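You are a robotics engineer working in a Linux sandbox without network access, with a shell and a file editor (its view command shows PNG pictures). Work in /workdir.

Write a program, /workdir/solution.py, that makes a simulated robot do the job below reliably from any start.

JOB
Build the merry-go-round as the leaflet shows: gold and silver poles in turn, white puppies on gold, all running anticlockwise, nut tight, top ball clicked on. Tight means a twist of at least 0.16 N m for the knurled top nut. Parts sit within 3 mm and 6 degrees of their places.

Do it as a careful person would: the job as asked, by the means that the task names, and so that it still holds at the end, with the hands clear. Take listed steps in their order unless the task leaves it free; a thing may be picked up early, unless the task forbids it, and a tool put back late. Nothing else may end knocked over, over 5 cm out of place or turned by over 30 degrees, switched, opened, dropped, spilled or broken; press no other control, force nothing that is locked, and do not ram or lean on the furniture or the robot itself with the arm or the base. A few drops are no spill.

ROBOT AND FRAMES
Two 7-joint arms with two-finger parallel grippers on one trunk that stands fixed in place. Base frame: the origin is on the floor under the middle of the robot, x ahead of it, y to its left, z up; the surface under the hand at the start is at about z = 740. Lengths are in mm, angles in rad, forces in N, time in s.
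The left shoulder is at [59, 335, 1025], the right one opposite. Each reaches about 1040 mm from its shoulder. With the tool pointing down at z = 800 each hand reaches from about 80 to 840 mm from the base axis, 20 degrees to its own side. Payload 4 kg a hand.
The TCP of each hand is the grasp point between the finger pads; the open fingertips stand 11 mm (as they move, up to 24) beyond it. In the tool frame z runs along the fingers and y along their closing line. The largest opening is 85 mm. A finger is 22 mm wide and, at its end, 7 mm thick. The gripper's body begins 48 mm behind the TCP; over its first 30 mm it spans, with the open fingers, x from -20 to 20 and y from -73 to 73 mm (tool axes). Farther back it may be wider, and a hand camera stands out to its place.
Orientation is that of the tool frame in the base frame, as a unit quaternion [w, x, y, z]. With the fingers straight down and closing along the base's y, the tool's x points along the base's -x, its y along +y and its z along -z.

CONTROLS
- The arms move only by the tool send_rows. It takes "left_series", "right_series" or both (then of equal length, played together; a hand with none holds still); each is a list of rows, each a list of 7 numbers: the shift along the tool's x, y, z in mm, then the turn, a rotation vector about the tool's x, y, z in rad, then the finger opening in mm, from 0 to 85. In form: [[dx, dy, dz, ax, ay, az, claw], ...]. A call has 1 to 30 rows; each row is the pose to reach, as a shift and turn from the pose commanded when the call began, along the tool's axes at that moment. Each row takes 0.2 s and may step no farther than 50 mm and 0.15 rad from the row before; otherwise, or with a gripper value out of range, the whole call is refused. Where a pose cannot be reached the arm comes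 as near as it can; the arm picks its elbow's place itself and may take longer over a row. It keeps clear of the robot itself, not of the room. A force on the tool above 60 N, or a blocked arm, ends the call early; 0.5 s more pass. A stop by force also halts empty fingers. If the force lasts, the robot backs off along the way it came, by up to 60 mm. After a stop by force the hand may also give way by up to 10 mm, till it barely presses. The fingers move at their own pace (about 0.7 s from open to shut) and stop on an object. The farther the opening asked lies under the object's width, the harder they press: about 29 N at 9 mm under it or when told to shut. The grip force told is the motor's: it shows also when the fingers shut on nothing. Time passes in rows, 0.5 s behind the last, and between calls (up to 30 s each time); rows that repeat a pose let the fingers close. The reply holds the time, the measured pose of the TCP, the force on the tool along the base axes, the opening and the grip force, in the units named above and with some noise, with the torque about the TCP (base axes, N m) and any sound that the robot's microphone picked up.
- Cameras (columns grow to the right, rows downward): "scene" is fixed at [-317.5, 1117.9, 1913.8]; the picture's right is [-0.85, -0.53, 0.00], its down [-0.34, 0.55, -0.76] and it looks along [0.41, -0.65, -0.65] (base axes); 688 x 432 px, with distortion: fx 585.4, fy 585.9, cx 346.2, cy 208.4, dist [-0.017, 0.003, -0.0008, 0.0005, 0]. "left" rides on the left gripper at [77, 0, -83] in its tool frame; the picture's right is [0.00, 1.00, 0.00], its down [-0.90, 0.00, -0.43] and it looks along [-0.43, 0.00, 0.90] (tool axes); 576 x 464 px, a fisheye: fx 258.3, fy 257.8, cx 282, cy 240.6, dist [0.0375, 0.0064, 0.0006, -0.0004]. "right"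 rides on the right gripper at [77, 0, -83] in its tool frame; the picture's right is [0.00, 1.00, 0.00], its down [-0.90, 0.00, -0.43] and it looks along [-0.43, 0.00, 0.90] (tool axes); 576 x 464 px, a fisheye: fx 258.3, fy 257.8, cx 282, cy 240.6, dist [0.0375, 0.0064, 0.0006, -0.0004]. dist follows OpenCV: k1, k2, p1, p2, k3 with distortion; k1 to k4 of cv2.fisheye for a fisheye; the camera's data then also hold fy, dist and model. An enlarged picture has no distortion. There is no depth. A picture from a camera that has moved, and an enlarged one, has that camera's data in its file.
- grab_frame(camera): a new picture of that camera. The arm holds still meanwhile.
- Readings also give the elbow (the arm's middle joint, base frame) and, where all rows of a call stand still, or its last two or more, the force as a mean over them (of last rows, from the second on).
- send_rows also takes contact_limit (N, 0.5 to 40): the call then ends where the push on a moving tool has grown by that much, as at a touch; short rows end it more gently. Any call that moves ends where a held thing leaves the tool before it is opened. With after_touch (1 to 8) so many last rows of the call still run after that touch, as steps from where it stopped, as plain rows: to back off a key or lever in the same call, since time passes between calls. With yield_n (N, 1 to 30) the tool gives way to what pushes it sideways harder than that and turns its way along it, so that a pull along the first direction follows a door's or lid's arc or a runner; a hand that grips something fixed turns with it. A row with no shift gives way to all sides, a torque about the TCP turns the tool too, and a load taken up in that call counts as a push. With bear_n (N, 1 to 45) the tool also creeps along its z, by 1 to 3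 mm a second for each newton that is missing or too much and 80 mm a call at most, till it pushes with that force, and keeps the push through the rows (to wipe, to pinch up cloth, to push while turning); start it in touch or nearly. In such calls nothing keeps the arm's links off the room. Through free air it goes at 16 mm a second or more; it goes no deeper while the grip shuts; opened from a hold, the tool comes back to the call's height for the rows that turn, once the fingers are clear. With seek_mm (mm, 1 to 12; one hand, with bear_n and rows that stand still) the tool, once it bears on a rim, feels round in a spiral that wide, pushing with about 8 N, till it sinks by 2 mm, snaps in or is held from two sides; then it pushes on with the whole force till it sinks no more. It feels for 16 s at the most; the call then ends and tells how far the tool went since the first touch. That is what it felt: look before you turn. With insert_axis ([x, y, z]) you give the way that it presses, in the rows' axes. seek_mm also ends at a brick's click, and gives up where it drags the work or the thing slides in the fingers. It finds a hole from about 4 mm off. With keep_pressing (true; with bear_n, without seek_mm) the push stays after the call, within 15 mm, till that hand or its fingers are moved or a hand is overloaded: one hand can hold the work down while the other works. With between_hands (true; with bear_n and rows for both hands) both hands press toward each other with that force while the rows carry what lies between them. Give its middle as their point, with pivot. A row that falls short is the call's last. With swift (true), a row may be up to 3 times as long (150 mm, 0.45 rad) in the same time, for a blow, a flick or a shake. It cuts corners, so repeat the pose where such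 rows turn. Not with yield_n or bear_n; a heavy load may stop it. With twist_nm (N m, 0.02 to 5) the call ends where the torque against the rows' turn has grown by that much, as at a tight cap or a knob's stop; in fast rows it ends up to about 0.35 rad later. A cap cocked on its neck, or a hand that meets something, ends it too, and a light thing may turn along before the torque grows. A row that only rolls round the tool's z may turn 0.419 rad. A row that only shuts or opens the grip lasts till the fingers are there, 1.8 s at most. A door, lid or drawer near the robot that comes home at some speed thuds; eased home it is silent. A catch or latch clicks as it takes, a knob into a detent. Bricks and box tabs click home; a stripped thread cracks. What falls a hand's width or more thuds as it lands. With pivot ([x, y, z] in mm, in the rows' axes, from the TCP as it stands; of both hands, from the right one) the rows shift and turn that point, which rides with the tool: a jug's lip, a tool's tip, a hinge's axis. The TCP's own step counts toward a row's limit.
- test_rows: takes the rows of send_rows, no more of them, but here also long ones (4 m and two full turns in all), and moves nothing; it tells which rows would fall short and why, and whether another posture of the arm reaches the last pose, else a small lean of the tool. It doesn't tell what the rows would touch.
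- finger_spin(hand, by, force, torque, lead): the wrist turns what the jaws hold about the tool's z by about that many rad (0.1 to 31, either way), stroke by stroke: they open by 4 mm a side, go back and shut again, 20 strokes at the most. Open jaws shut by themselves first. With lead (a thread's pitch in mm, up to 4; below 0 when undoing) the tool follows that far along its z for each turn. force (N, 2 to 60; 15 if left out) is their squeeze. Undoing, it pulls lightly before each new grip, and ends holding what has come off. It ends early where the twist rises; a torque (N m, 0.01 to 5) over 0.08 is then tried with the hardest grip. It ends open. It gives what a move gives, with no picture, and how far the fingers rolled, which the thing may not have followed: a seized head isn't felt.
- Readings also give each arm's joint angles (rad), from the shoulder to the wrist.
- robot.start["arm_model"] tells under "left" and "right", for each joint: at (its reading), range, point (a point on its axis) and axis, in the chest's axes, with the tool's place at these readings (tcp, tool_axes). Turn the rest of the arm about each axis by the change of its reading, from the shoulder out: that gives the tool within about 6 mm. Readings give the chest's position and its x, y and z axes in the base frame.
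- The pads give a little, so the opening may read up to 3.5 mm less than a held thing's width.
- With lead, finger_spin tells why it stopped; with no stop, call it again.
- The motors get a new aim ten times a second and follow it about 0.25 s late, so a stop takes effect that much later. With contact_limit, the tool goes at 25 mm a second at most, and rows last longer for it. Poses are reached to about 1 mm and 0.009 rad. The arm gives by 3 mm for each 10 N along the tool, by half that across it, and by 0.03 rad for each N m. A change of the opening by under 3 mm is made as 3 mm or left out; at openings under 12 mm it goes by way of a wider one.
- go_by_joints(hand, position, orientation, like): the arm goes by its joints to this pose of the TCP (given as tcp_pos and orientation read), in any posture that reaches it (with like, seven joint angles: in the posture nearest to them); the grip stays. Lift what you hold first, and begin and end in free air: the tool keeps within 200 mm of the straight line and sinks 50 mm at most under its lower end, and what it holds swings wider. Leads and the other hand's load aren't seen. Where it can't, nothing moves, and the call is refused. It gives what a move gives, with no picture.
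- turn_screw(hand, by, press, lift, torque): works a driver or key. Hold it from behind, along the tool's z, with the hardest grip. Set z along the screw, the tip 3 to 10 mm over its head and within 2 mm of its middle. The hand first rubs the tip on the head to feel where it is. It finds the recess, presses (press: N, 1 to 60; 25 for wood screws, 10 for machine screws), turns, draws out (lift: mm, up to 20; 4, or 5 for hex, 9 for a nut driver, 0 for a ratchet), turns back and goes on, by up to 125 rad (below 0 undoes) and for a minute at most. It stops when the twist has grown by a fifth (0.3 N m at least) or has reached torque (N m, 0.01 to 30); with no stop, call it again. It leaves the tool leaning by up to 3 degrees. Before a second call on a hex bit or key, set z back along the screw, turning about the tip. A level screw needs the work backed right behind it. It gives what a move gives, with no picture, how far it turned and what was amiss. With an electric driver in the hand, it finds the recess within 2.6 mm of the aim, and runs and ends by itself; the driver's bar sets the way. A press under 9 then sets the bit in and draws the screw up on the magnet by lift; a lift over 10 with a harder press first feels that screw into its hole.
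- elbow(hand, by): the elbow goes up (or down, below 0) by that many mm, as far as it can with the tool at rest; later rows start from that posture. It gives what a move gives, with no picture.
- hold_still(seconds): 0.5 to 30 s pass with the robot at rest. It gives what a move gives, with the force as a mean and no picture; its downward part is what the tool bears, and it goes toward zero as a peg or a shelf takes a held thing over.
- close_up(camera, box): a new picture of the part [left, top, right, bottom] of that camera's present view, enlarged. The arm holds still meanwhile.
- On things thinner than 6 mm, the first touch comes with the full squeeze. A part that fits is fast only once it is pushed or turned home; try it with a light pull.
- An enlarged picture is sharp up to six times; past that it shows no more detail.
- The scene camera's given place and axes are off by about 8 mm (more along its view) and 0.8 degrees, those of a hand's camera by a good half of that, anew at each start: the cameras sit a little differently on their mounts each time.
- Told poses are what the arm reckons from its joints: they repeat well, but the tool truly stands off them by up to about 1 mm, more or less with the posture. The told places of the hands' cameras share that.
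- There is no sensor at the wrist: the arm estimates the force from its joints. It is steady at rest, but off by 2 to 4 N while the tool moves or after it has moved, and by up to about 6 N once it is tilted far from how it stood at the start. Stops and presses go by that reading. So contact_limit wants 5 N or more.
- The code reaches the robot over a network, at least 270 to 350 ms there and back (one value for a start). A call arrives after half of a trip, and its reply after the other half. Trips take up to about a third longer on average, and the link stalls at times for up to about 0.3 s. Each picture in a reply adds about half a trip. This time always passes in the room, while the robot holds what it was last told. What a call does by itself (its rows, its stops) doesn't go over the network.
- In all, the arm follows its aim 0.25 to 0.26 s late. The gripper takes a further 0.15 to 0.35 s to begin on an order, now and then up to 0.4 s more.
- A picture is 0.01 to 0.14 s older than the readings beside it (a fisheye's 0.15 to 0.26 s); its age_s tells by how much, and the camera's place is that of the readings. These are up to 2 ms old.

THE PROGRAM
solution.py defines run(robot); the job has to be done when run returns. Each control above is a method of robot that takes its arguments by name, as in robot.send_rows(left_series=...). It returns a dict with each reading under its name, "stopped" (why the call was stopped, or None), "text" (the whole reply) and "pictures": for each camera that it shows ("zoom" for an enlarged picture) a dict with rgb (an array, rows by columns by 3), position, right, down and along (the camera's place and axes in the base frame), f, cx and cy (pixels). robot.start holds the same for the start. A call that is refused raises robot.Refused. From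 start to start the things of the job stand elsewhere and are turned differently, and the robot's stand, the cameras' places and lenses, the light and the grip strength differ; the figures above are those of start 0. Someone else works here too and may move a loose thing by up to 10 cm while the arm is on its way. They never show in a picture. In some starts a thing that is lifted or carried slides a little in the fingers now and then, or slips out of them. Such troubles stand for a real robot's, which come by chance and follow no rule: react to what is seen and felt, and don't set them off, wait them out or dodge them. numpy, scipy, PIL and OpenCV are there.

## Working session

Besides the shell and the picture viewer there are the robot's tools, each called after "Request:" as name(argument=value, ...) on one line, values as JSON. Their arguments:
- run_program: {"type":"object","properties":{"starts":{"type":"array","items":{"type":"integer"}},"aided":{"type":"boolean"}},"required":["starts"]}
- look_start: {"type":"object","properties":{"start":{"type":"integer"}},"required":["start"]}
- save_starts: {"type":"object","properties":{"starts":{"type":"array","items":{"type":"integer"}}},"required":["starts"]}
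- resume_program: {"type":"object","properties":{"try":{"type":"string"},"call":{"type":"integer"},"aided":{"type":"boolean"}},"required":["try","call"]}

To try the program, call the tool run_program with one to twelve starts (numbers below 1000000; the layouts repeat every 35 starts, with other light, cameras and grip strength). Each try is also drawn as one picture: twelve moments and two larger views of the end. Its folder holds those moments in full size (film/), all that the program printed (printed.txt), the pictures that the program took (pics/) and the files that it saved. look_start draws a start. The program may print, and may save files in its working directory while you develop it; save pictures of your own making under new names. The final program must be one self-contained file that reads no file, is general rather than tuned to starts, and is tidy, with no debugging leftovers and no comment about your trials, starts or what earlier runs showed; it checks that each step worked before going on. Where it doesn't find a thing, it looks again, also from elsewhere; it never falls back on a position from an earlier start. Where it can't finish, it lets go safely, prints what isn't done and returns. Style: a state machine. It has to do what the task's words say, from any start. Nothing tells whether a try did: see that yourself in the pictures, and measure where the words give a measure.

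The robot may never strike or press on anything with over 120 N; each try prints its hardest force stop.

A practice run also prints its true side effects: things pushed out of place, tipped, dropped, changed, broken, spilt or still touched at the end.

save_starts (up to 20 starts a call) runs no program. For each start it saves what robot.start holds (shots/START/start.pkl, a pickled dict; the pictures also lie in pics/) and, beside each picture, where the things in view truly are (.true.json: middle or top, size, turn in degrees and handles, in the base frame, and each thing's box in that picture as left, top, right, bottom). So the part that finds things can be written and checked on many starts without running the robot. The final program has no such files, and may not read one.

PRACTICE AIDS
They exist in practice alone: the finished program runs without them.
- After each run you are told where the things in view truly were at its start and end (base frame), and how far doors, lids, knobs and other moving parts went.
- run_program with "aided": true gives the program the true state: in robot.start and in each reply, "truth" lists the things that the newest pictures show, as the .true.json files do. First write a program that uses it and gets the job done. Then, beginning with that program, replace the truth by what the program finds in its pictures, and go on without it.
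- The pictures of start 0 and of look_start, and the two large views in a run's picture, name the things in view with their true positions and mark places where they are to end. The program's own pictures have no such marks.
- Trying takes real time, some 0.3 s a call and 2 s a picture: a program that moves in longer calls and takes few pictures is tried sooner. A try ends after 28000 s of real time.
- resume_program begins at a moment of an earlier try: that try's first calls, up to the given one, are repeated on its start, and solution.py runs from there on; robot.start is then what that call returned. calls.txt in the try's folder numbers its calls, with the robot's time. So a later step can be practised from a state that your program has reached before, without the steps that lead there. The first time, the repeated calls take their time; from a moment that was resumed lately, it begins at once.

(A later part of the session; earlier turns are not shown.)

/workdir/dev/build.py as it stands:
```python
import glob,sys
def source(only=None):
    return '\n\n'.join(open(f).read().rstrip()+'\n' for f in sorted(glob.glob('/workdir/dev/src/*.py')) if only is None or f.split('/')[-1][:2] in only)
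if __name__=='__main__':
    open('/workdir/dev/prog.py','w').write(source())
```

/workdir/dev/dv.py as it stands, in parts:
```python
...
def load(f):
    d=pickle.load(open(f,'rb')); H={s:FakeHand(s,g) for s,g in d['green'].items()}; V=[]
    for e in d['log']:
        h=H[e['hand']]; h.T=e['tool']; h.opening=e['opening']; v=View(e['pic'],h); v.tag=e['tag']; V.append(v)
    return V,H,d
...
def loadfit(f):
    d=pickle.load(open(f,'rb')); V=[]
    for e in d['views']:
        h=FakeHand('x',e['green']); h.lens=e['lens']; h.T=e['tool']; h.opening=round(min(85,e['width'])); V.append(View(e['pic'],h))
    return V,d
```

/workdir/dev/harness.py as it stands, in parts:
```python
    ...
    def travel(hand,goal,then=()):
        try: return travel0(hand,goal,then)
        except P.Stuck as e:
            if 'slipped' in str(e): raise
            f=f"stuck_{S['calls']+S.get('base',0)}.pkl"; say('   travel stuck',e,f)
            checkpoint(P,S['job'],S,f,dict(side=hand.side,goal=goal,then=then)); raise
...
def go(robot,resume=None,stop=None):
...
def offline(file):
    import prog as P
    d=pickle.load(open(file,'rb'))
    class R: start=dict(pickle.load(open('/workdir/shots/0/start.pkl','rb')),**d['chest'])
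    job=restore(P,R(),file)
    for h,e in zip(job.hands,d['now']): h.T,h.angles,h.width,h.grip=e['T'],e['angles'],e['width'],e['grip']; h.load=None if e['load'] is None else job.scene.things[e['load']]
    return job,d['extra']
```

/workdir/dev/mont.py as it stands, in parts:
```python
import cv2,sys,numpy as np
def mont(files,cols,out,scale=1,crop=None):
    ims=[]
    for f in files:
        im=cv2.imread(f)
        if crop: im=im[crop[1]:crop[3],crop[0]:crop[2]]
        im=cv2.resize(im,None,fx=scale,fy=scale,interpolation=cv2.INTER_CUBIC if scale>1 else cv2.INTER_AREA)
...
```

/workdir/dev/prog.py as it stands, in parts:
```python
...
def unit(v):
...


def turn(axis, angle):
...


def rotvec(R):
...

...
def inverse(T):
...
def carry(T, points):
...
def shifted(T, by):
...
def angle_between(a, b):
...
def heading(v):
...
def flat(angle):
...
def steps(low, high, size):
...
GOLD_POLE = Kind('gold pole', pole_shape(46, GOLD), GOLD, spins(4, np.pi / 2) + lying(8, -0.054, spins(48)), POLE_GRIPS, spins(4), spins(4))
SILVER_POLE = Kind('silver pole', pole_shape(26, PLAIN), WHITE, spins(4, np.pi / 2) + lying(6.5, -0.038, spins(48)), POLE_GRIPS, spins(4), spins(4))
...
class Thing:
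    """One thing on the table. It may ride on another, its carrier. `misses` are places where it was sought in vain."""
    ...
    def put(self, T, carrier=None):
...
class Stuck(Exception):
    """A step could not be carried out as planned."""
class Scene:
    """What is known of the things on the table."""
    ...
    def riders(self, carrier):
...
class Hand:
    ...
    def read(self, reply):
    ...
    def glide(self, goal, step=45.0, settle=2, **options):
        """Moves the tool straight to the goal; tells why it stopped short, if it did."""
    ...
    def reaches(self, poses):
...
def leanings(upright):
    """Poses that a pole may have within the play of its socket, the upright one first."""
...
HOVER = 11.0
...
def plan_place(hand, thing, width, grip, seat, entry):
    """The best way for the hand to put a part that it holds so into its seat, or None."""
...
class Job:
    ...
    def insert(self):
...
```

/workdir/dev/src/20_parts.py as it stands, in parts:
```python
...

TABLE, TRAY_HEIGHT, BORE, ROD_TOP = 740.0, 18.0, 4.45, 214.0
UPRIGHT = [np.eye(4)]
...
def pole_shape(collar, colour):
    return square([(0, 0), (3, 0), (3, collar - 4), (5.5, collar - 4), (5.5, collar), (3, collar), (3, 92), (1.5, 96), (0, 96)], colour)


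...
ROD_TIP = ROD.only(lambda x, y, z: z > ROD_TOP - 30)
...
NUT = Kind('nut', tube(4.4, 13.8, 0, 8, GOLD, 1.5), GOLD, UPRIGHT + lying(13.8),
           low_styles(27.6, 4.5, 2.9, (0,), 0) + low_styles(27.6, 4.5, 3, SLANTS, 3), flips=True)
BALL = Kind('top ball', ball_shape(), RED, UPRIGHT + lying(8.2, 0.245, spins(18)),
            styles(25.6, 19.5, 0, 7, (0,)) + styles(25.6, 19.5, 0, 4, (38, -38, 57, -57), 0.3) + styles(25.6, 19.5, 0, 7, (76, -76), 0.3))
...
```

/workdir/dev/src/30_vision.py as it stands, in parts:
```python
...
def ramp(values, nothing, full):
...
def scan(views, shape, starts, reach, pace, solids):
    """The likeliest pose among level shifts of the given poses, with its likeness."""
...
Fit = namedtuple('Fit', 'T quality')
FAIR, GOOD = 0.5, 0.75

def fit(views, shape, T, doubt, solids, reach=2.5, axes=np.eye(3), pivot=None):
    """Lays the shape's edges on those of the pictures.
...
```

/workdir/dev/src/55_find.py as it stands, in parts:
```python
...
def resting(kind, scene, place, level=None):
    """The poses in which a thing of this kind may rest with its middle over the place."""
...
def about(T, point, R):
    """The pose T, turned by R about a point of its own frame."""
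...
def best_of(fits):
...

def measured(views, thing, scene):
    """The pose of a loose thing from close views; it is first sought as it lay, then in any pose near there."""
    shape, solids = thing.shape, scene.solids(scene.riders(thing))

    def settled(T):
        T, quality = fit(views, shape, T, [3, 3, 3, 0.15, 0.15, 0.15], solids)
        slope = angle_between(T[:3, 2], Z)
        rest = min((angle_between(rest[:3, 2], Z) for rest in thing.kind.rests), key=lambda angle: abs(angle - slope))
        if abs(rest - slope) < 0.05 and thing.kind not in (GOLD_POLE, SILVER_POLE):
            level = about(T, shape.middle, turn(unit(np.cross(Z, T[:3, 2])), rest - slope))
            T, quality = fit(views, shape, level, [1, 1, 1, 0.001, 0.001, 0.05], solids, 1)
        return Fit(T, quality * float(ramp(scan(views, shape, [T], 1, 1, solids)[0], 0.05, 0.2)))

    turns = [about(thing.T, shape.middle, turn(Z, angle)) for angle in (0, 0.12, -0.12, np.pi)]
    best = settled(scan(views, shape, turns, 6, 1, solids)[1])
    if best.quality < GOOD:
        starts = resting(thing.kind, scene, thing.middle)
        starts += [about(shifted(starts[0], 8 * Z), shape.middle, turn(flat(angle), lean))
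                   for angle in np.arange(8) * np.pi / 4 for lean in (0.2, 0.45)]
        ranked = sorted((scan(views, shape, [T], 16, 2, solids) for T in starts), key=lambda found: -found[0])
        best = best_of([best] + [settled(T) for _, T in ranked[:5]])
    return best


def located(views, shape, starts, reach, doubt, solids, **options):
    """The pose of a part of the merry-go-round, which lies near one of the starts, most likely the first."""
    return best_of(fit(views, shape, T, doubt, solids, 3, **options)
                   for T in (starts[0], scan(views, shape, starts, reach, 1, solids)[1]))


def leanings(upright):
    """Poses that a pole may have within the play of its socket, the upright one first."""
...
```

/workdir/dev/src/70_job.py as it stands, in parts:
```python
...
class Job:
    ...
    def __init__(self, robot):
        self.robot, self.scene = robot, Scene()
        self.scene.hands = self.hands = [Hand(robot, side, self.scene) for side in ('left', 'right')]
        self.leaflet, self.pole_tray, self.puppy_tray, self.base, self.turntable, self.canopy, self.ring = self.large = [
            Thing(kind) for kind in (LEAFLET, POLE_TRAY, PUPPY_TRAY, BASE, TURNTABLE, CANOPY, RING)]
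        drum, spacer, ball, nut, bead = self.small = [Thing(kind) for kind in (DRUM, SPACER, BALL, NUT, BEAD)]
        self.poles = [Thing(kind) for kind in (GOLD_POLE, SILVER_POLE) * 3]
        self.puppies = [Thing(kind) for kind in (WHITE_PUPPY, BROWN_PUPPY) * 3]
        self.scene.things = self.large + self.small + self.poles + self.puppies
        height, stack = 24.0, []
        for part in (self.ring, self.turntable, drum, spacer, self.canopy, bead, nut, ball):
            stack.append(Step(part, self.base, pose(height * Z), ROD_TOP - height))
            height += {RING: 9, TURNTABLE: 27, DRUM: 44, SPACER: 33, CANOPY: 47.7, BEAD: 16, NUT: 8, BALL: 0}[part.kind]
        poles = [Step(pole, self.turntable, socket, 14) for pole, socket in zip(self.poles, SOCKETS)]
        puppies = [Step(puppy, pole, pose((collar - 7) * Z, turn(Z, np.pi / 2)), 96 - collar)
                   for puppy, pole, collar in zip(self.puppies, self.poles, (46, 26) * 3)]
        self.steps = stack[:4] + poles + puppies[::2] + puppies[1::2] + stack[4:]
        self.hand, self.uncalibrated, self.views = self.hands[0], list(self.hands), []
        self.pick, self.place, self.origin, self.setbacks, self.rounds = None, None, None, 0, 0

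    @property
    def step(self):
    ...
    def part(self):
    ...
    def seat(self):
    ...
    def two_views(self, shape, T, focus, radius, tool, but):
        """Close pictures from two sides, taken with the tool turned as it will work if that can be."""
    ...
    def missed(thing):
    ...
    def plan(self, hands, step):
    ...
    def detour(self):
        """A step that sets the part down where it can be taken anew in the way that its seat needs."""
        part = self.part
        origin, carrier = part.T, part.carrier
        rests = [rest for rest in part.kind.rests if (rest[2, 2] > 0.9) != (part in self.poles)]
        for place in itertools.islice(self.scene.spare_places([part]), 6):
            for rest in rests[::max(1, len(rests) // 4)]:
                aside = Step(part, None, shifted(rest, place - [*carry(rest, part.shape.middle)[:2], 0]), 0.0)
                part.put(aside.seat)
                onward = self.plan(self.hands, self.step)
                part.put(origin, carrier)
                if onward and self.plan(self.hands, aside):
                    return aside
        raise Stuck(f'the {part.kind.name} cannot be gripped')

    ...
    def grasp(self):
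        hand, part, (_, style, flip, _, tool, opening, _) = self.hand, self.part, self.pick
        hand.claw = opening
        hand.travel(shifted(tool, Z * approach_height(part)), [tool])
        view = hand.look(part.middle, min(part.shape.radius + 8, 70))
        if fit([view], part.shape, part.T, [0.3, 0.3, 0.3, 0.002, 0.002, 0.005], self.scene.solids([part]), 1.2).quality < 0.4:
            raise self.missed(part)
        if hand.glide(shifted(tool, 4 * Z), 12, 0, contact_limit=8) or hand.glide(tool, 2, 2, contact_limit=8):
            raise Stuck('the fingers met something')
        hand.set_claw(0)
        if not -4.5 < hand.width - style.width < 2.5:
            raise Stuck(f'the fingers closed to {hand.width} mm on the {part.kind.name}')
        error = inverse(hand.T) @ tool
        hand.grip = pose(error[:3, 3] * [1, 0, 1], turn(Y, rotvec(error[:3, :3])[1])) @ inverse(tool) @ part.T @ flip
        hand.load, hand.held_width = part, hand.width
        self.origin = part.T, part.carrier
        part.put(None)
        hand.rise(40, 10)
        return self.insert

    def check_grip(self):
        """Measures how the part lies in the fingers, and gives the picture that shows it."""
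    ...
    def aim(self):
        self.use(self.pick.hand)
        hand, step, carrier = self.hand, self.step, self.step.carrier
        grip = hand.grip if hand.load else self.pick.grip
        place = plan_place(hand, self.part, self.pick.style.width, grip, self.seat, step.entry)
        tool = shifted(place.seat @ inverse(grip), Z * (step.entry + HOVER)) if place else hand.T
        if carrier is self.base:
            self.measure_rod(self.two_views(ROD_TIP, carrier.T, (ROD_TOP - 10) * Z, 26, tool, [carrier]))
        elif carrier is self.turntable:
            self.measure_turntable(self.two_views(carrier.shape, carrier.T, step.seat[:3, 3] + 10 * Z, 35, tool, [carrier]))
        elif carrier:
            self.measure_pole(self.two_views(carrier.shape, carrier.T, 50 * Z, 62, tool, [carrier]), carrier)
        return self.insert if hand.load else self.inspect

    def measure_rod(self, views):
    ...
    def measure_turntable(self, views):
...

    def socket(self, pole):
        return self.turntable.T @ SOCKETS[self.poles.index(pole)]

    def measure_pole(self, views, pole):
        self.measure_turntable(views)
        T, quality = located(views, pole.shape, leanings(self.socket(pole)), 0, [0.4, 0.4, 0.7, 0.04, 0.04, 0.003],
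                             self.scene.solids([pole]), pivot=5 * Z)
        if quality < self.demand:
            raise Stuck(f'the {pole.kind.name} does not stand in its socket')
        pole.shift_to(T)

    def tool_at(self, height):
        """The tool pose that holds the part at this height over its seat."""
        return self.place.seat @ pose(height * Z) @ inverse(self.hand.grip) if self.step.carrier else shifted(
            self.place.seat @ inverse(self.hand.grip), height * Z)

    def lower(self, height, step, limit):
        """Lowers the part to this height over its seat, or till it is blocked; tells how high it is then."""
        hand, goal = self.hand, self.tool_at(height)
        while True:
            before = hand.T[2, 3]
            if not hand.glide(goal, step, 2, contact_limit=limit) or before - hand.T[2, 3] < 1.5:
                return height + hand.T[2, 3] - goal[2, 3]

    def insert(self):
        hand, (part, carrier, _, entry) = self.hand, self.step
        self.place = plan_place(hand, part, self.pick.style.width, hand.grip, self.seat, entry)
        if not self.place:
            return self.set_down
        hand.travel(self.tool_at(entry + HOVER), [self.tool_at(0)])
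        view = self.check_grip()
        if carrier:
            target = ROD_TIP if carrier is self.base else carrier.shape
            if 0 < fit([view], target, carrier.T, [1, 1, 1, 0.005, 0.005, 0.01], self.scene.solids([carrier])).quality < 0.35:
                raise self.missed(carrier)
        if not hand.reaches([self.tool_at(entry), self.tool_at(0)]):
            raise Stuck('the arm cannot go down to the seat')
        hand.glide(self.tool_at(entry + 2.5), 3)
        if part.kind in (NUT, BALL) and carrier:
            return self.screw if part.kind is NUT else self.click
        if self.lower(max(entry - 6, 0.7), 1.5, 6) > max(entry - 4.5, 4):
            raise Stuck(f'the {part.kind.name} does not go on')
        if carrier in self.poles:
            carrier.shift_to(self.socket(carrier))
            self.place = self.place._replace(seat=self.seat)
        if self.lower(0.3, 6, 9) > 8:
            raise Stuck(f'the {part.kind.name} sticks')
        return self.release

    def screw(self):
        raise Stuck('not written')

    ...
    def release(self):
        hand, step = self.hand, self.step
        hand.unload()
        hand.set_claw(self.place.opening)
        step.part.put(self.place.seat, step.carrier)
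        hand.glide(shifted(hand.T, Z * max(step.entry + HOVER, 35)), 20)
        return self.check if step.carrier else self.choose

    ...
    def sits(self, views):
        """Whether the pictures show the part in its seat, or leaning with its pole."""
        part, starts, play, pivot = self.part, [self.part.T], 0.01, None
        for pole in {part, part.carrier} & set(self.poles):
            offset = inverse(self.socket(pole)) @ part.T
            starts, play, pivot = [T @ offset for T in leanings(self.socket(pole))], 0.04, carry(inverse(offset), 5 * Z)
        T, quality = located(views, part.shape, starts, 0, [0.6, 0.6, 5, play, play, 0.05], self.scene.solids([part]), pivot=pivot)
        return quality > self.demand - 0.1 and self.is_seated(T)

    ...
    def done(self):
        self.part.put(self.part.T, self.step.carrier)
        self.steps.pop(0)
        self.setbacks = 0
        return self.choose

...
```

View /workdir/dev/m1.png

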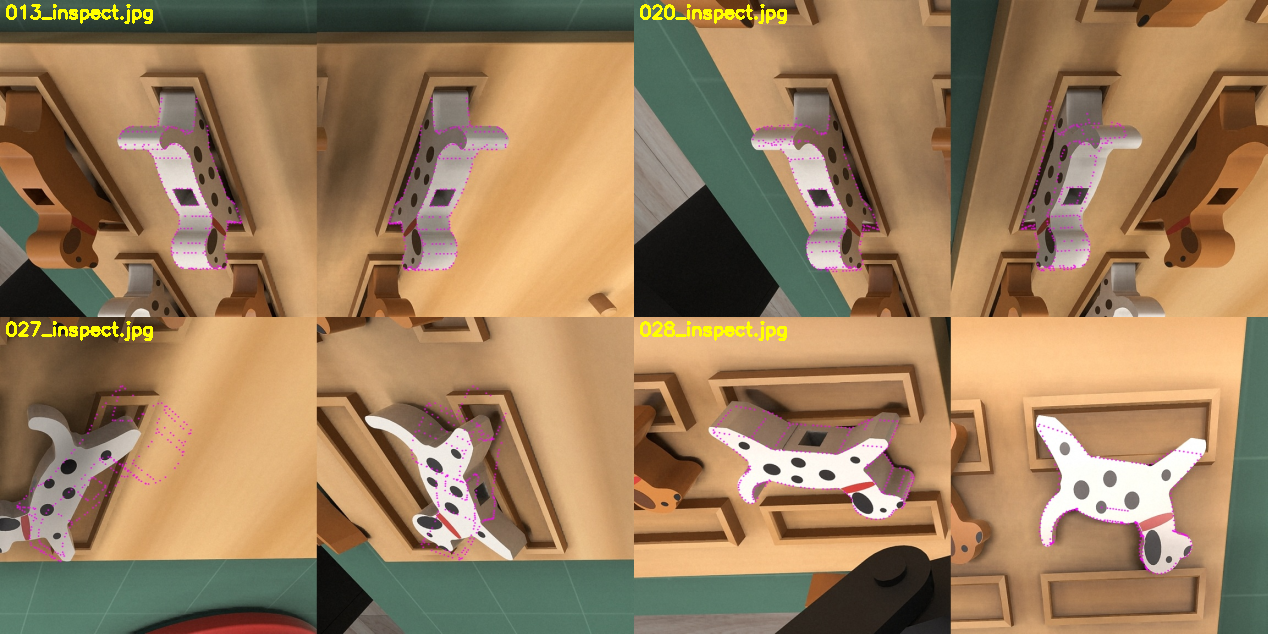

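View /workdir/dev/m2.png

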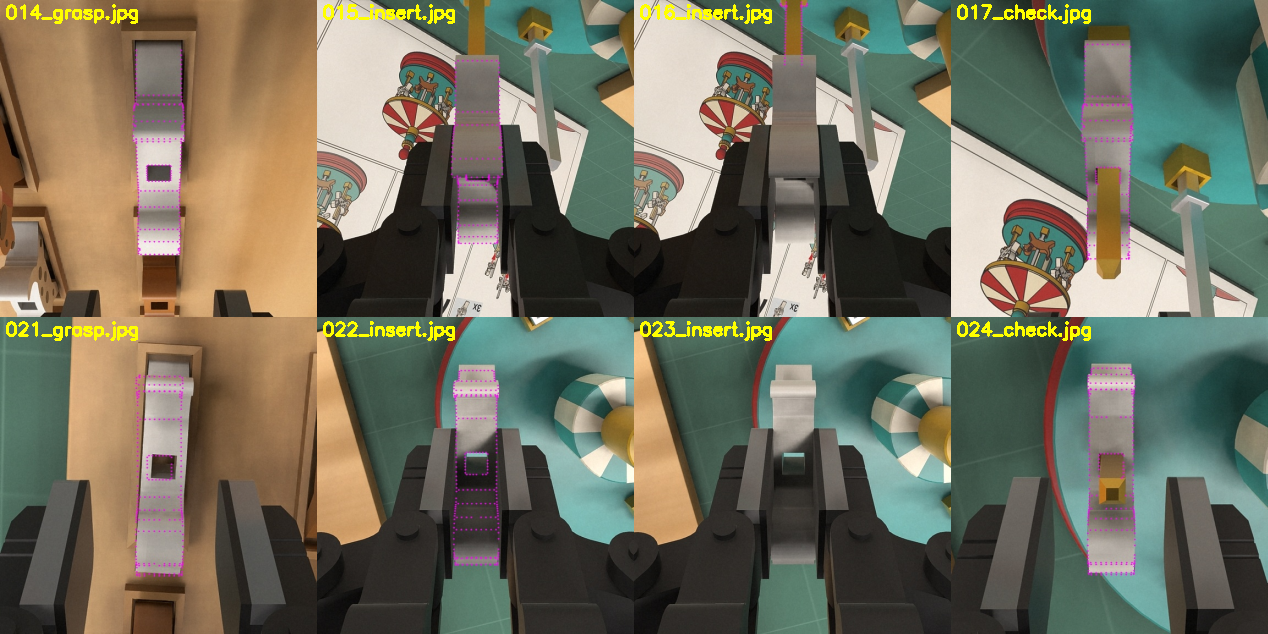

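```bash
cd /workdir/runs/017_start7; awk -F: '$1+0>=565 && $1+0<=606' calls.txt | cut -c1-230 | head -50; head -3 calls.txt | cut -c1-200; ls film pics | tr '\n' ' ' | cut -c1-1500
```

```text
565 1144.2 s test_rows
566 1146.2 s send_rows
567 1146.5 s close_up
568 1161.5 s go_by_joints
569 1162.9 s send_rows
570 1163.2 s close_up
571 1163.7 s test_rows
572 1165.8 s send_rows
573 1166.1 s close_up
574 1169.0 s send_rows
575 1174.0 s go_by_joints
576 1175.4 s send_rows
577 1175.8 s close_up
578 1178.9 s send_rows
579 1180.5 s send_rows
580 1182.1 s send_rows
581 1184.1 s send_rows
582 1185.9 s send_rows
583 1191.2 s go_by_joints
584 1192.6 s send_rows
585 1192.9 s close_up
586 1193.8 s test_rows
587 1195.5 s send_rows
588 1198.2 s send_rows
589 1201.2 s send_rows
590 1202.8 s send_rows
591 1204.8 s send_rows
592 1205.1 s close_up
593 1209.8 s send_rows
594 1216.2 s go_by_joints
595 1217.9 s send_rows
596 1218.3 s close_up
597 1218.8 s test_rows
598 1220.8 s send_rows
599 1221.1 s close_up
600 1225.5 s test_rows
601 1227.5 s send_rows
602 1227.9 s close_up
603 1228.4 s test_rows
604 1230.4 s send_rows
605 1230.7 s close_up
606 1240.6 s go_by_joints
1 1.7 s send_rows
2 2.9 s send_rows
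3 6.0 s go_by_joints
film: 00_612s.png 01_646s.png 02_718s.png 03_757s.png 04_851s.png 05_909s.png 06_1011s.png 07_1067s.png 08_1184s.png 09_1247s.png 10_1385s.png 11_1406s.png  pics: 484_right.json 484_right.png 488_zoom.json 488_zoom.png 491_zoom.json 491_zoom.png 496_left.json 496_left.png 499_left.json 499_left.png 502_left.json 502_left.png 505_left.json 505_left.png 508_left.json 508_left.png 514_right.json 514_right.png 517_right.json 517_right.png 520_right.json 520_right.png 523_right.json 523_right.png 526_right.json 526_right.png 530_zoom.json 530_zoom.png 533_zoom.json 533_zoom.png 536_zoom.json 536_zoom.png 544_zoom.json 544_zoom.png 556_zoom.json 556_zoom.png 560_zoom.json 560_zoom.png 563_zoom.json 563_zoom.png 566_zoom.json 566_zoom.png 570_zoom.json 570_zoom.png 579_zoom.json 579_zoom.png 586_zoom.json 586_zoom.png 593_zoom.json 593_zoom.png 597_zoom.json 597_zoom.png 601_zoom.json 601_zoom.png 604_zoom.json 604_zoom.png 607_zoom.json 607_zoom.png 615_zoom.json 615_zoom.png 623_zoom.json 623_zoom.png 627_zoom.json 627_zoom.png 630_zoom.json 630_zoom.png 633_zoom.json 633_zoom.png 636_zoom.json 636_zoom.png 640_zoom.json 640_zoom.png 649_zoom.json 649_zoom.png 656_zoom.json 656_zoom.png 660_zoom.json 660_zoom.png 663_zoom.json 663_zoom.png 666_zoom.json 666_zoom.png 669_zoom.json 669_zoom.png 672_left.json 672_left.png 676_left.json 676_left.png 679_left.json 679_left.png 682_left.json 682_left.png 685_left.json 685_left.png 688_right.json 688_right.png 691_right.json 691_right.pn
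```

```bash
cd /workdir/runs/017_start7; python3 - <<'EOF'
import pickle,sys
sys.path.insert(0,'/workdir/dev')
import numpy as np
for f in ('../016_start7/views_428.pkl','views_468.pkl','views_635.pkl'):
    d=pickle.load(open(f,'rb')); t=d['truth']; t=t['things'] if isinstance(t,dict) else t
    print(f,[(x['name'],x['centre'],x.get('tilt')) for x in t if 'tray' in x['name'] or 'pupp' in x['name']])
EOF
python3 ../../dev/mont.py /workdir/dev/m1.png 2 1.0 pics/499_left.png pics/676_left.png pics/502_left.png pics/679_left.png; python3 ../../dev/mont.py /workdir/dev/m2.png 2 0.9 film/07_1067s.png film/08_1184s.png film/09_1247s.png film/11_1406s.png
```

```text
Traceback (most recent call last):
  File "<stdin>", line 6, in <module>
TypeError: 'NoneType' object is not iterable
```

View /workdir/dev/m1.png

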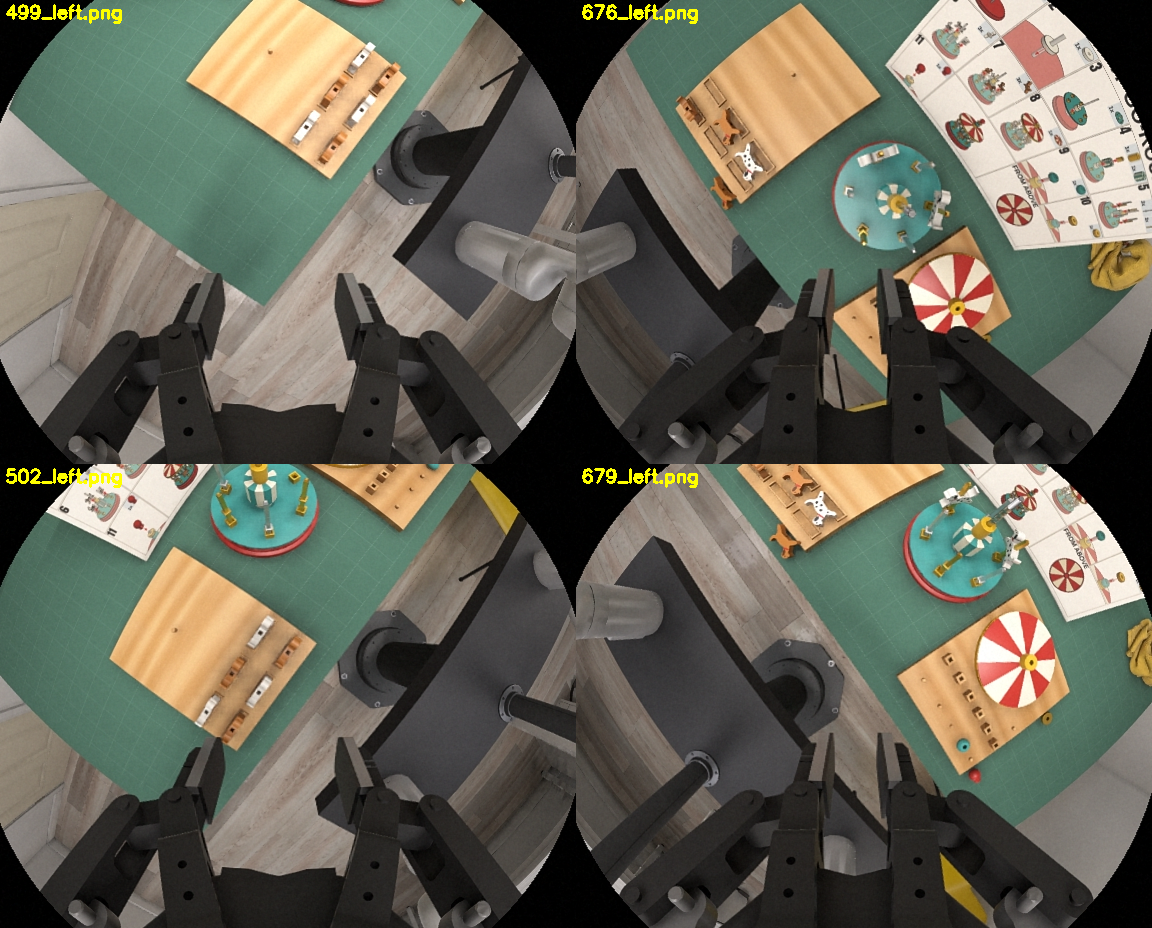

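```bash
cd /workdir/runs/017_start7; python3 ../../dev/mont.py /workdir/dev/m1.png 3 0.75 pics/604_zoom.png pics/607_zoom.png pics/615_zoom.png pics/623_zoom.png pics/636_zoom.png pics/640_zoom.png
```

```text
(no output)
```

View /workdir/dev/m1.png

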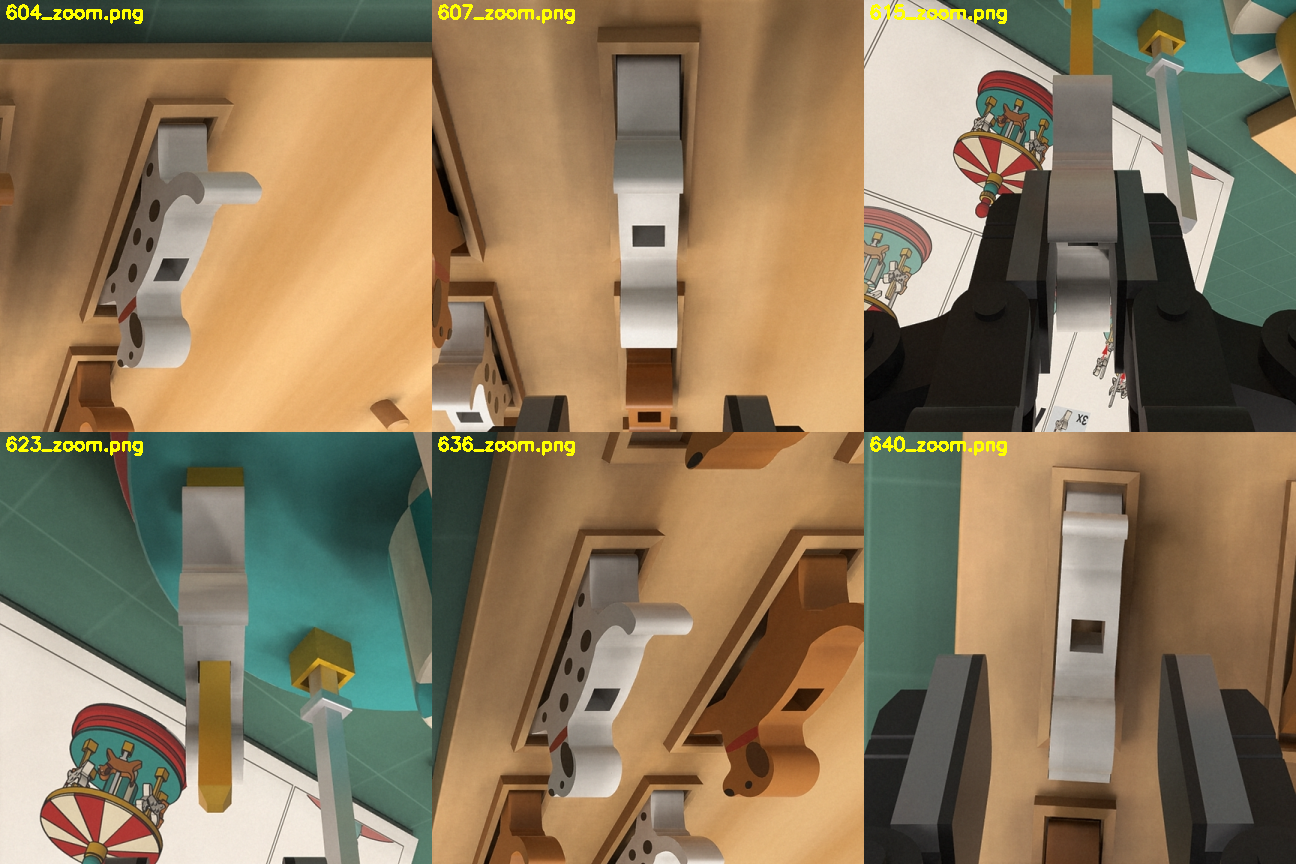

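View /workdir/dev/m2.png

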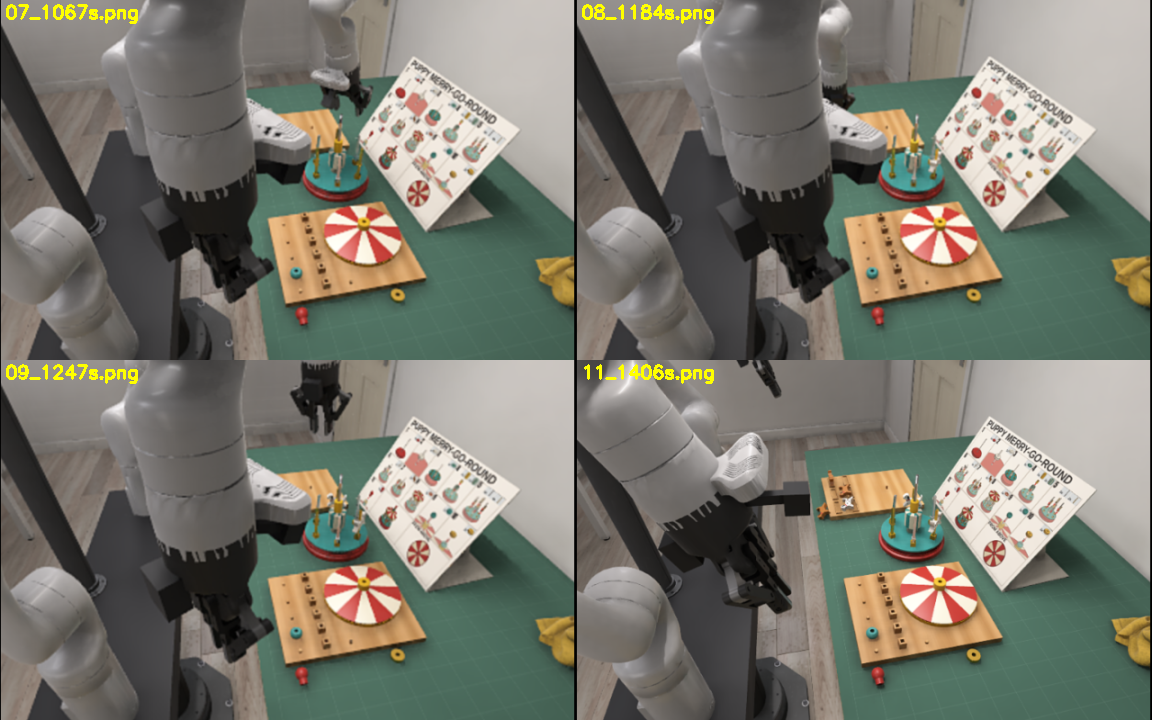

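```bash
cd /workdir/dev && python3 - <<'EOF'
import re
s=open('src/55_find.py').read()
a=s.index('def measured('); b=s.index('def located(')
new='''def measured(views, thing, scene):
    """The pose of a loose thing from close views; it is first sought as it lay, then in any pose near there."""
    shape, solids = thing.shape, scene.solids(scene.riders(thing))

    def rated(T, lean, reach):
        T, quality = fit(views, shape, T, [3, 3, 3, lean, lean, 0.1], solids, reach)
        return Fit(T, quality * float(ramp(scan(views, shape, [T], 1, 1, solids)[0], 0.05, 0.2)))

    def settled(start):
        free = rated(rated(start, 0.001, 3).T, 0.15, 2.5)
        slope = angle_between(free.T[:3, 2], Z)
        rest = min((angle_between(rest[:3, 2], Z) for rest in thing.kind.rests), key=lambda angle: abs(angle - slope))
        if abs(rest - slope) > 0.12 or thing.kind in (GOLD_POLE, SILVER_POLE):
            return free
        level = rated(about(free.T, shape.middle, turn(unit(np.cross(Z, free.T[:3, 2])), rest - slope)), 0.001, 1.5)
        return level if level.quality > free.quality - 0.05 else free

    best = settled(thing.T)
    if best.quality < SURE:
        turns = [about(thing.T, shape.middle, turn(Z, angle)) for angle in (0, 0.12, -0.12, np.pi)]
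        best = best_of([best] + [settled(scan(views, shape, starts, 6, 1, solids)[1]) for starts in (turns[:1], turns[1:])])
    if best.quality < GOOD + 0.05:
        starts = resting(thing.kind, scene, thing.middle)
        starts += [about(shifted(starts[0], 8 * Z), shape.middle, turn(flat(angle), lean))
                   for angle in np.arange(8) * np.pi / 4 for lean in (0.2, 0.45)]
        ranked = sorted((scan(views, shape, [T], 16, 2, solids) for T in starts), key=lambda found: -found[0])
        best = best_of([best] + [settled(T) for _, T in ranked[:5]])
    return best


'''
open('src/55_find.py','w').write(s[:a]+new+s[b:])
s=open('src/30_vision.py').read()
open('src/30_vision.py','w').write(s.replace('FAIR, GOOD = 0.5, 0.75','FAIR, GOOD, SURE = 0.5, 0.75, 0.9'))
EOF
python3 build.py; cat > t10.py <<'EOF'
"""re-run measured() on saved inspect views"""
from dv import *
import glob,os,prog as P
K={k.name:k for k in vars(P).values() if isinstance(k,Kind)}
for f in sys.argv[1:]:
    V,d=loadfit(f)
    if d['state']!='inspect': continue
    sc=Scene(); th=Thing(K[d['part']]); th.put(d['T']); sc.things=[th]; t=time.time()
    r=measured(V,th,sc); m=th.shape.middle
    print(f.split('/runs/')[-1],d['part'],'q',round(r.quality,2),carry(r.T,m).round(1),'vs old',(carry(r.T,m)-carry(d['found'],m)).round(1),'lean',round(np.degrees(angle_between(r.T[:3,2],Z)),1),'head',round(np.degrees(heading(r.T[:3,0])),1),round(time.time()-t,1),'s')
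EOF
python3 t10.py /workdir/runs/01[3-7]_start7/fits/*.pkl /workdir/runs/008*/fits/*.pkl 2>&1 | tail -50
```

```text
013_start7/fits/001.pkl gold pole q 0.91 [ 471.9 -246.6  805.7] vs old [-0.  0.  0.] lean 0.2 head 0.6 0.2 s
014_start7/fits/001.pkl gold pole q 0.9 [ 471.8 -246.5  805.9] vs old [-0.  -0.1  0.1] lean 0.2 head -1.2 0.2 s
014_start7/fits/007.pkl silver pole q 0.89 [ 471.9 -284.4  806.4] vs old [-0. -0.  0.] lean 0.1 head -0.0 0.7 s
014_start7/fits/013.pkl gold pole q 0.9 [ 472.  -208.7  805.6] vs old [ 0. -0.  0.] lean 0.2 head 0.1 0.5 s
015_start7/fits/001.pkl gold pole q 0.9 [ 471.7 -208.7  805.7] vs old [-0.  0.  0.] lean 0.2 head 0.7 0.2 s
015_start7/fits/007.pkl silver pole q 0.87 [ 472.5 -170.4  806. ] vs old [-0.   0.1 -0.2] lean 0.6 head -0.5 0.5 s
015_start7/fits/016.pkl silver pole q 0.94 [547.   96.6 828.5] vs old [-0.  -0.1  0.7] lean 4.0 head -42.3 0.2 s
015_start7/fits/018.pkl silver pole q 0.61 [553.  107.  788.4] vs old [10.5 22.3 -8.2] lean 1.4 head 45.7 3.1 s
016_start7/fits/001.pkl silver pole q 0.88 [ 471.8 -170.6  806.5] vs old [-0.  -0.1  0.2] lean 0.1 head 0.3 0.6 s
016_start7/fits/007.pkl gold pole q 0.9 [472.1 -94.6 805.9] vs old [-0.  0.  0.] lean 0.2 head 0.1 0.2 s
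016_start7/fits/013.pkl silver pole q 0.91 [ 472.4 -132.6  806.1] vs old [ 0.  -0.   0.1] lean 0.1 head 0.1 0.2 s
017_start7/fits/001.pkl silver pole q 0.49 [701.  -82.8 795.6] vs old [-1.   0.3 -0.9] lean 11.7 head 1.6 6.0 s
017_start7/fits/002.pkl silver pole q 0.94 [720.6 -40.4 744.1] vs old [ 0.  0. -0.] lean 92.3 head -108.9 0.3 s
017_start7/fits/006.pkl silver pole q 0.97 [400.6  80.2 744.3] vs old [ 0. -0. -0.] lean 92.2 head 173.3 0.2 s
017_start7/fits/013.pkl white puppy q 0.94 [467.  386.7 779. ] vs old [-0. -0.  0.] lean 0.0 head -90.0 0.3 s
017_start7/fits/020.pkl white puppy q 0.94 [414.8 308.9 779. ] vs old [1.  1.4 1.6] lean 0.0 head -90.1 0.3 s
017_start7/fits/027.pkl white puppy q 0.3 [457.1 244.7 759.8] vs old [  3.1   3.3 -16.6] lean 3.0 head 179.5 4.8 s
017_start7/fits/028.pkl white puppy q 0.82 [440.2 232.7 766.8] vs old [ 0. -0.  0.] lean 98.2 head -97.3 0.8 s
Traceback (most recent call last):
  File "/workdir/dev/t10.py", line 6, in <module>
    V,d=loadfit(f)
        ~~~~~~~^^^
  File "/workdir/dev/dv.py", line 83, in loadfit
    d=pickle.load(open(f,'rb')); V=[]
                  ~~~~^^^^^^^^
FileNotFoundError: [Errno 2] No such file or directory: '/workdir/runs/008*/fits/*.pkl'
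```

```bash
cd /workdir/dev && python3 - <<'EOF'
s=open('src/70_job.py').read()
s=s.replace("self.scene.solids([part]), 1.2).quality < 0.4:","self.scene.solids([part]), 1.2).quality < self.demand - 0.05:")
open('src/70_job.py','w').write(s)
EOF
python3 build.py && cat > /workdir/solution.py <<'EOF'
import sys; sys.path.insert(0,'/workdir/dev')
import harness
def run(robot): harness.go(robot,resume='/workdir/runs/017_start7/ck_560.pkl',stop=lambda job,state: len(job.steps)<=2 or job.setbacks>3)
EOF
```

```text
(no output)
```

Request:
resume_program(try="017_start7", call=560, aided=true)

```text
start 7: the program ran to its end; ended at 1412 s after 140 calls; force stops 0; side effects: none; picture: runs/018_start7/film.png
truly, at the start (base frame, mm): round red base middle [596.0, 51.0, 847.0], turned -168.0 degrees; white bearing ring middle [419.0, -204.0, 762.0], turned -90.0 degrees; teal turntable middle [593.0, 310.0, 772.0], turned -90.0 degrees; gold pole middle [473.0, -95.0, 806.0], turned -90.0 degrees; white wooden puppy middle [467.0, 387.0, 777.0], turned -90.0 degrees; silver pole middle [473.0, -133.0, 806.0], turned -90.0 degrees; brown wooden puppy middle [467.0, 309.0, 777.0], turned -90.0 degrees; gold pole middle [473.0, -209.0, 806.0], turned -90.0 degrees; white wooden puppy middle [467.0, 231.0, 777.0], turned -90.0 degrees; silver pole middle [473.0, -171.0, 806.0], turned -90.0 degrees; brown wooden puppy middle [415.0, 387.0, 777.0], turned -90.0 degrees; gold pole middle [473.0, -247.0, 806.0], turned -90.0 degrees; white wooden puppy middle [415.0, 309.0, 777.0], turned -90.0 degrees; silver pole middle [473.0, -285.0, 806.0], turned -90.0 degrees; brown wooden puppy middle [415.0, 231.0, 777.0], turned -90.0 degrees; striped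 drum middle [419.0, -102.0, 780.0], turned -90.0 degrees
truly, at the end (base frame, mm): round red base middle [596.0, 51.0, 847.0], turned -168.0 degrees; teal turntable middle [596.0, 51.0, 786.0], turned -165.0 degrees; gold pole middle [534.0, 35.0, 827.0], turned -75.0 degrees; white wooden puppy middle [642.0, 6.0, 836.0], turned 45.0 degrees; silver pole middle [580.0, -11.0, 827.0], turned 75.0 degrees; brown wooden puppy middle [467.0, 309.0, 777.0], turned -90.0 degrees; gold pole middle [610.0, 114.0, 827.0], turned -15.0 degrees; white wooden puppy middle [534.0, 34.0, 836.0], turned -74.0 degrees; silver pole middle [553.0, 95.0, 827.0], turned -45.0 degrees; brown wooden puppy middle [415.0, 387.0, 777.0], turned -90.0 degrees; gold pole middle [641.0, 6.0, 827.0], turned -45.0 degrees; white wooden puppy middle [609.0, 115.0, 836.0], turned 164.0 degrees; silver pole middle [661.0, 68.0, 827.0], turned -75.0 degrees; brown wooden puppy middle [415.0, 231.0, 777.0], turned -90.0 degrees; striped drum middle [596.0, 51.0, 822.0], turned -73.0 degrees; yellow column middle [596.0, 51.0, 860.0], turned 53.0 degrees
choose: the brown puppy cannot be gripped
choose: the brown puppy cannot be gripped
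choose: the brown puppy cannot be gripped
left 7 t 1411.2 real 330
```

```bash
cd /workdir; python3 dev/sl.py runs/018_start7
```

```text
===== runs/018_start7

[560 0s] white puppy: l1:.97 l2:.97 m3:.96/2.4 (L t22 y-90) f4:.93 h5:.91 f6:.00 l7:.91/1.7
[591 1205s] white puppy:
    truth leans [('g', -165, 0), ('s', -104, 0), ('g', 77, 0), ('s', 136, 4), ('g', -44, 0), ('s', 16, 0)] table -164.0 0
    l8:.85 l9:.95 m10:.93/2.4 (L t22 y-90) f11:.91 h12:.83/9.0 f13:.89 l14:.89/1.1
[622 1265s] brown puppy:
    truth leans [('g', -166, 0), ('s', -104, 1), ('g', 77, 4), ('s', 134, 4), ('g', -45, 0), ('s', 15, 4)] table -165.0 0
    l15:.87 l16:.81 m17:.97/2.5
[635 1293s] brown puppy:
    truth leans [('g', -166, 0), ('s', -104, 1), ('g', 77, 4), ('s', 134, 4), ('g', -45, 0), ('s', 15, 4)] table -165.0 0
   
    !! choose: the brown puppy cannot be gripped
    <recover@635> <search@635>
    moved: []
   
[668 1351s] brown puppy:
    truth leans [('g', -166, 0), ('s', -104, 1), ('g', 77, 4), ('s', 134, 4), ('g', -45, 0), ('s', 15, 4)] table -165.0 0
   
    !! choose: the brown puppy cannot be gripped
    <recover@668> <search@668>
    moved: []
   
[700 1411s] brown puppy:
    truth leans [('g', -166, 0), ('s', -104, 1), ('g', 77, 4), ('s', 134, 4), ('g', -45, 0), ('s', 15, 4)] table -165.0 0
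   
    !! choose: the brown puppy cannot be gripped
   
```

```bash
cd /workdir/dev && python3 - <<'EOF'
s=open('src/70_job.py').read()
s=s.replace('''        self.pick, self.place, self.origin, self.setbacks, self.rounds = None, None, None, 0, 0
''','''        self.pick, self.place, self.origin, self.leaning, self.setbacks, self.rounds = None, None, None, None, 0, 0
''')
s=s.replace('''        if carrier is self.base:
            self.measure_rod(self.two_views(ROD_TIP, carrier.T, (ROD_TOP - 10) * Z, 26, tool, [carrier]))''','''        if carrier is self.base:
            self.measure_rod(self.two_views(ROD_TIP, carrier.T, (ROD_TOP - 10) * Z, 26, tool, [carrier]))''')
s=s.replace('''            self.measure_pole(self.two_views(carrier.shape, carrier.T, 50 * Z, 62, tool, [carrier]), carrier)
''','''            self.leaning = self.measure_pole(self.two_views(carrier.shape, carrier.T, 50 * Z, 62, tool, [carrier]), carrier)
''')
a=s.index("    def socket(self, pole):"); b=s.index("    def tool_at(")
s=s[:a]+'''    def measure_pole(self, views, pole):
        """The pose of a built-in pole, which may lean in its socket."""
        self.measure_turntable(views)
        T, quality = located(views, pole.shape, leanings(pole.T), 0, [0.4, 0.4, 0.7, 0.04, 0.04, 0.003],
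                             self.scene.solids([pole]), pivot=5 * Z)
        if quality < self.demand:
            raise Stuck(f'the {pole.kind.name} does not stand in its socket')
        return T

'''+s[b:]
a=s.index("    def tool_at("); b=s.index("    def screw(")
s=s[:a]+'''    def tool_at(self, height):
        """The tool pose that holds the part at this height over its seat."""
        return shifted(self.place.seat @ inverse(self.hand.grip), height * Z)

    def lower(self, goal, step, limit):
        """Lowers the tool to the goal, or till it is blocked; tells how far above the goal it is then."""
        hand = self.hand
        while True:
            before = hand.T[2, 3]
            if not hand.glide(goal, step, 2, contact_limit=limit) or before - hand.T[2, 3] < 1.5:
                return hand.T[2, 3] - goal[2, 3]

    def insert(self):
        hand, (part, carrier, _, entry) = self.hand, self.step
        self.place = plan_place(hand, part, self.pick.style.width, hand.grip, self.seat, entry)
        if not self.place:
            return self.set_down
        aside = np.zeros(3)
        if carrier:
            target, T = ROD_TIP if carrier is self.base else carrier.shape, self.leaning if carrier in self.poles else carrier.T
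            aside[:2] = (carry(T, POLE_TOP * Z) - carry(carrier.T, POLE_TOP * Z))[:2]
        hand.travel(shifted(self.tool_at(entry + HOVER), aside), [self.tool_at(0)])
        view = self.check_grip()
        if carrier and 0 < fit([view], target, T, [1, 1, 1, 0.005, 0.005, 0.01], self.scene.solids([carrier])).quality < 0.35:
            raise self.missed(carrier)
        if not hand.reaches([self.tool_at(entry), self.tool_at(0)]):
            raise Stuck('the arm cannot go down to the seat')
        hand.glide(shifted(self.tool_at(entry + 2.5), aside), 3)
        if part.kind in (NUT, BALL) and carrier:
            return self.screw if part.kind is NUT else self.click
        if self.lower(shifted(self.tool_at(max(entry - 6, 0.7)), aside), 1.5, 6) > (1.5 if entry else 3.5):
            raise Stuck(f'the {part.kind.name} does not go on')
        if aside.any():
            hand.glide(self.tool_at(entry - 7), 1)
        if self.lower(self.tool_at(1.8 if carrier and carrier is not self.base else 0.3), 6, 9) > 7:
            raise Stuck(f'the {part.kind.name} sticks')
        return self.release

'''+s[b:]
s=s.replace('''        step.part.put(self.place.seat, step.carrier)
        hand.glide(shifted(hand.T, Z * max''','''        step.part.put(self.place.seat, step.carrier)
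        hand.glide(shifted(hand.T, Z * max''')
s=s.replace('''        for pole in {part, part.carrier} & set(self.poles):
            offset = inverse(self.socket(pole)) @ part.T
            starts, play, pivot = [T @ offset for T in leanings(self.socket(pole))], 0.04, carry(inverse(offset), 5 * Z)
''','''        for pole in {part, part.carrier} & set(self.poles):
            offset = inverse(pole.T) @ part.T
            starts, play, pivot = [T @ offset for T in leanings(pole.T)], 0.04, carry(inverse(offset), 5 * Z)
''')
s=s.replace('''        self.part.put(self.part.T, self.step.carrier)
        self.steps.pop(0)''','''        part = self.part
        part.put(max((self.seat @ spin for spin in part.kind.seatings), key=lambda T: T[:3, 0] @ part.T[:3, 0]), self.step.carrier)
        self.steps.pop(0)''')
open('src/70_job.py','w').write(s)
s=open('src/20_parts.py').read()
s=s.replace("TABLE, TRAY_HEIGHT, BORE, ROD_TOP = 740.0, 18.0, 4.45, 214.0","TABLE, TRAY_HEIGHT, BORE, ROD_TOP, POLE_TOP = 740.0, 18.0, 4.45, 214.0, 96.0")
s=s.replace("(3, 92), (1.5, 96), (0, 96)], colour)","(3, POLE_TOP - 4),\n                   (1.5, POLE_TOP), (0, POLE_TOP)], colour)")
open('src/20_parts.py','w').write(s)
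EOF
sed -i 's/turn(Z, np.pi \/ 2)), 96 - collar)/turn(Z, np.pi \/ 2)), POLE_TOP - collar)/' src/70_job.py; grep -n "socket\|96" src/70_job.py; python3 build.py; python3 - <<'EOF'
import sys; sys.path.insert(0,'/workdir/dev')
import harness,prog as P,numpy as np,time
job,_=harness.offline('/workdir/runs/018_start7/ck_622.pkl')
for p in job.poles: print(p.offset[:3,3].round(1),np.degrees(P.rotvec(p.offset[:3,:3])).round(1))
t=time.time(); p=job.plan(job.hands,job.step); print(p and (p.hand.side,p.cost),time.time()-t)
EOF
```

```text
31:        poles = [Step(pole, self.turntable, socket, 14) for pole, socket in zip(self.poles, SOCKETS)]
301:        """The pose of a built-in pole, which may lean in its socket."""
306:            raise Stuck(f'the {pole.kind.name} does not stand in its socket')
[64.  0.  6.] [0. 0. 0.]
[32.  55.4  6. ] [ 0. -0. 60.]
[-32.   55.4   6. ] [  0.   0. 120.]
[-64.  -0.   6.] [  0.   0. -90.]
[-32.  -55.4   6. ] [   0.    0. -120.]
[ 32.  -55.4   6. ] [  0.   0. 120.]
('left', np.float64(3.7738399275769927)) 0.6222183704376221
```

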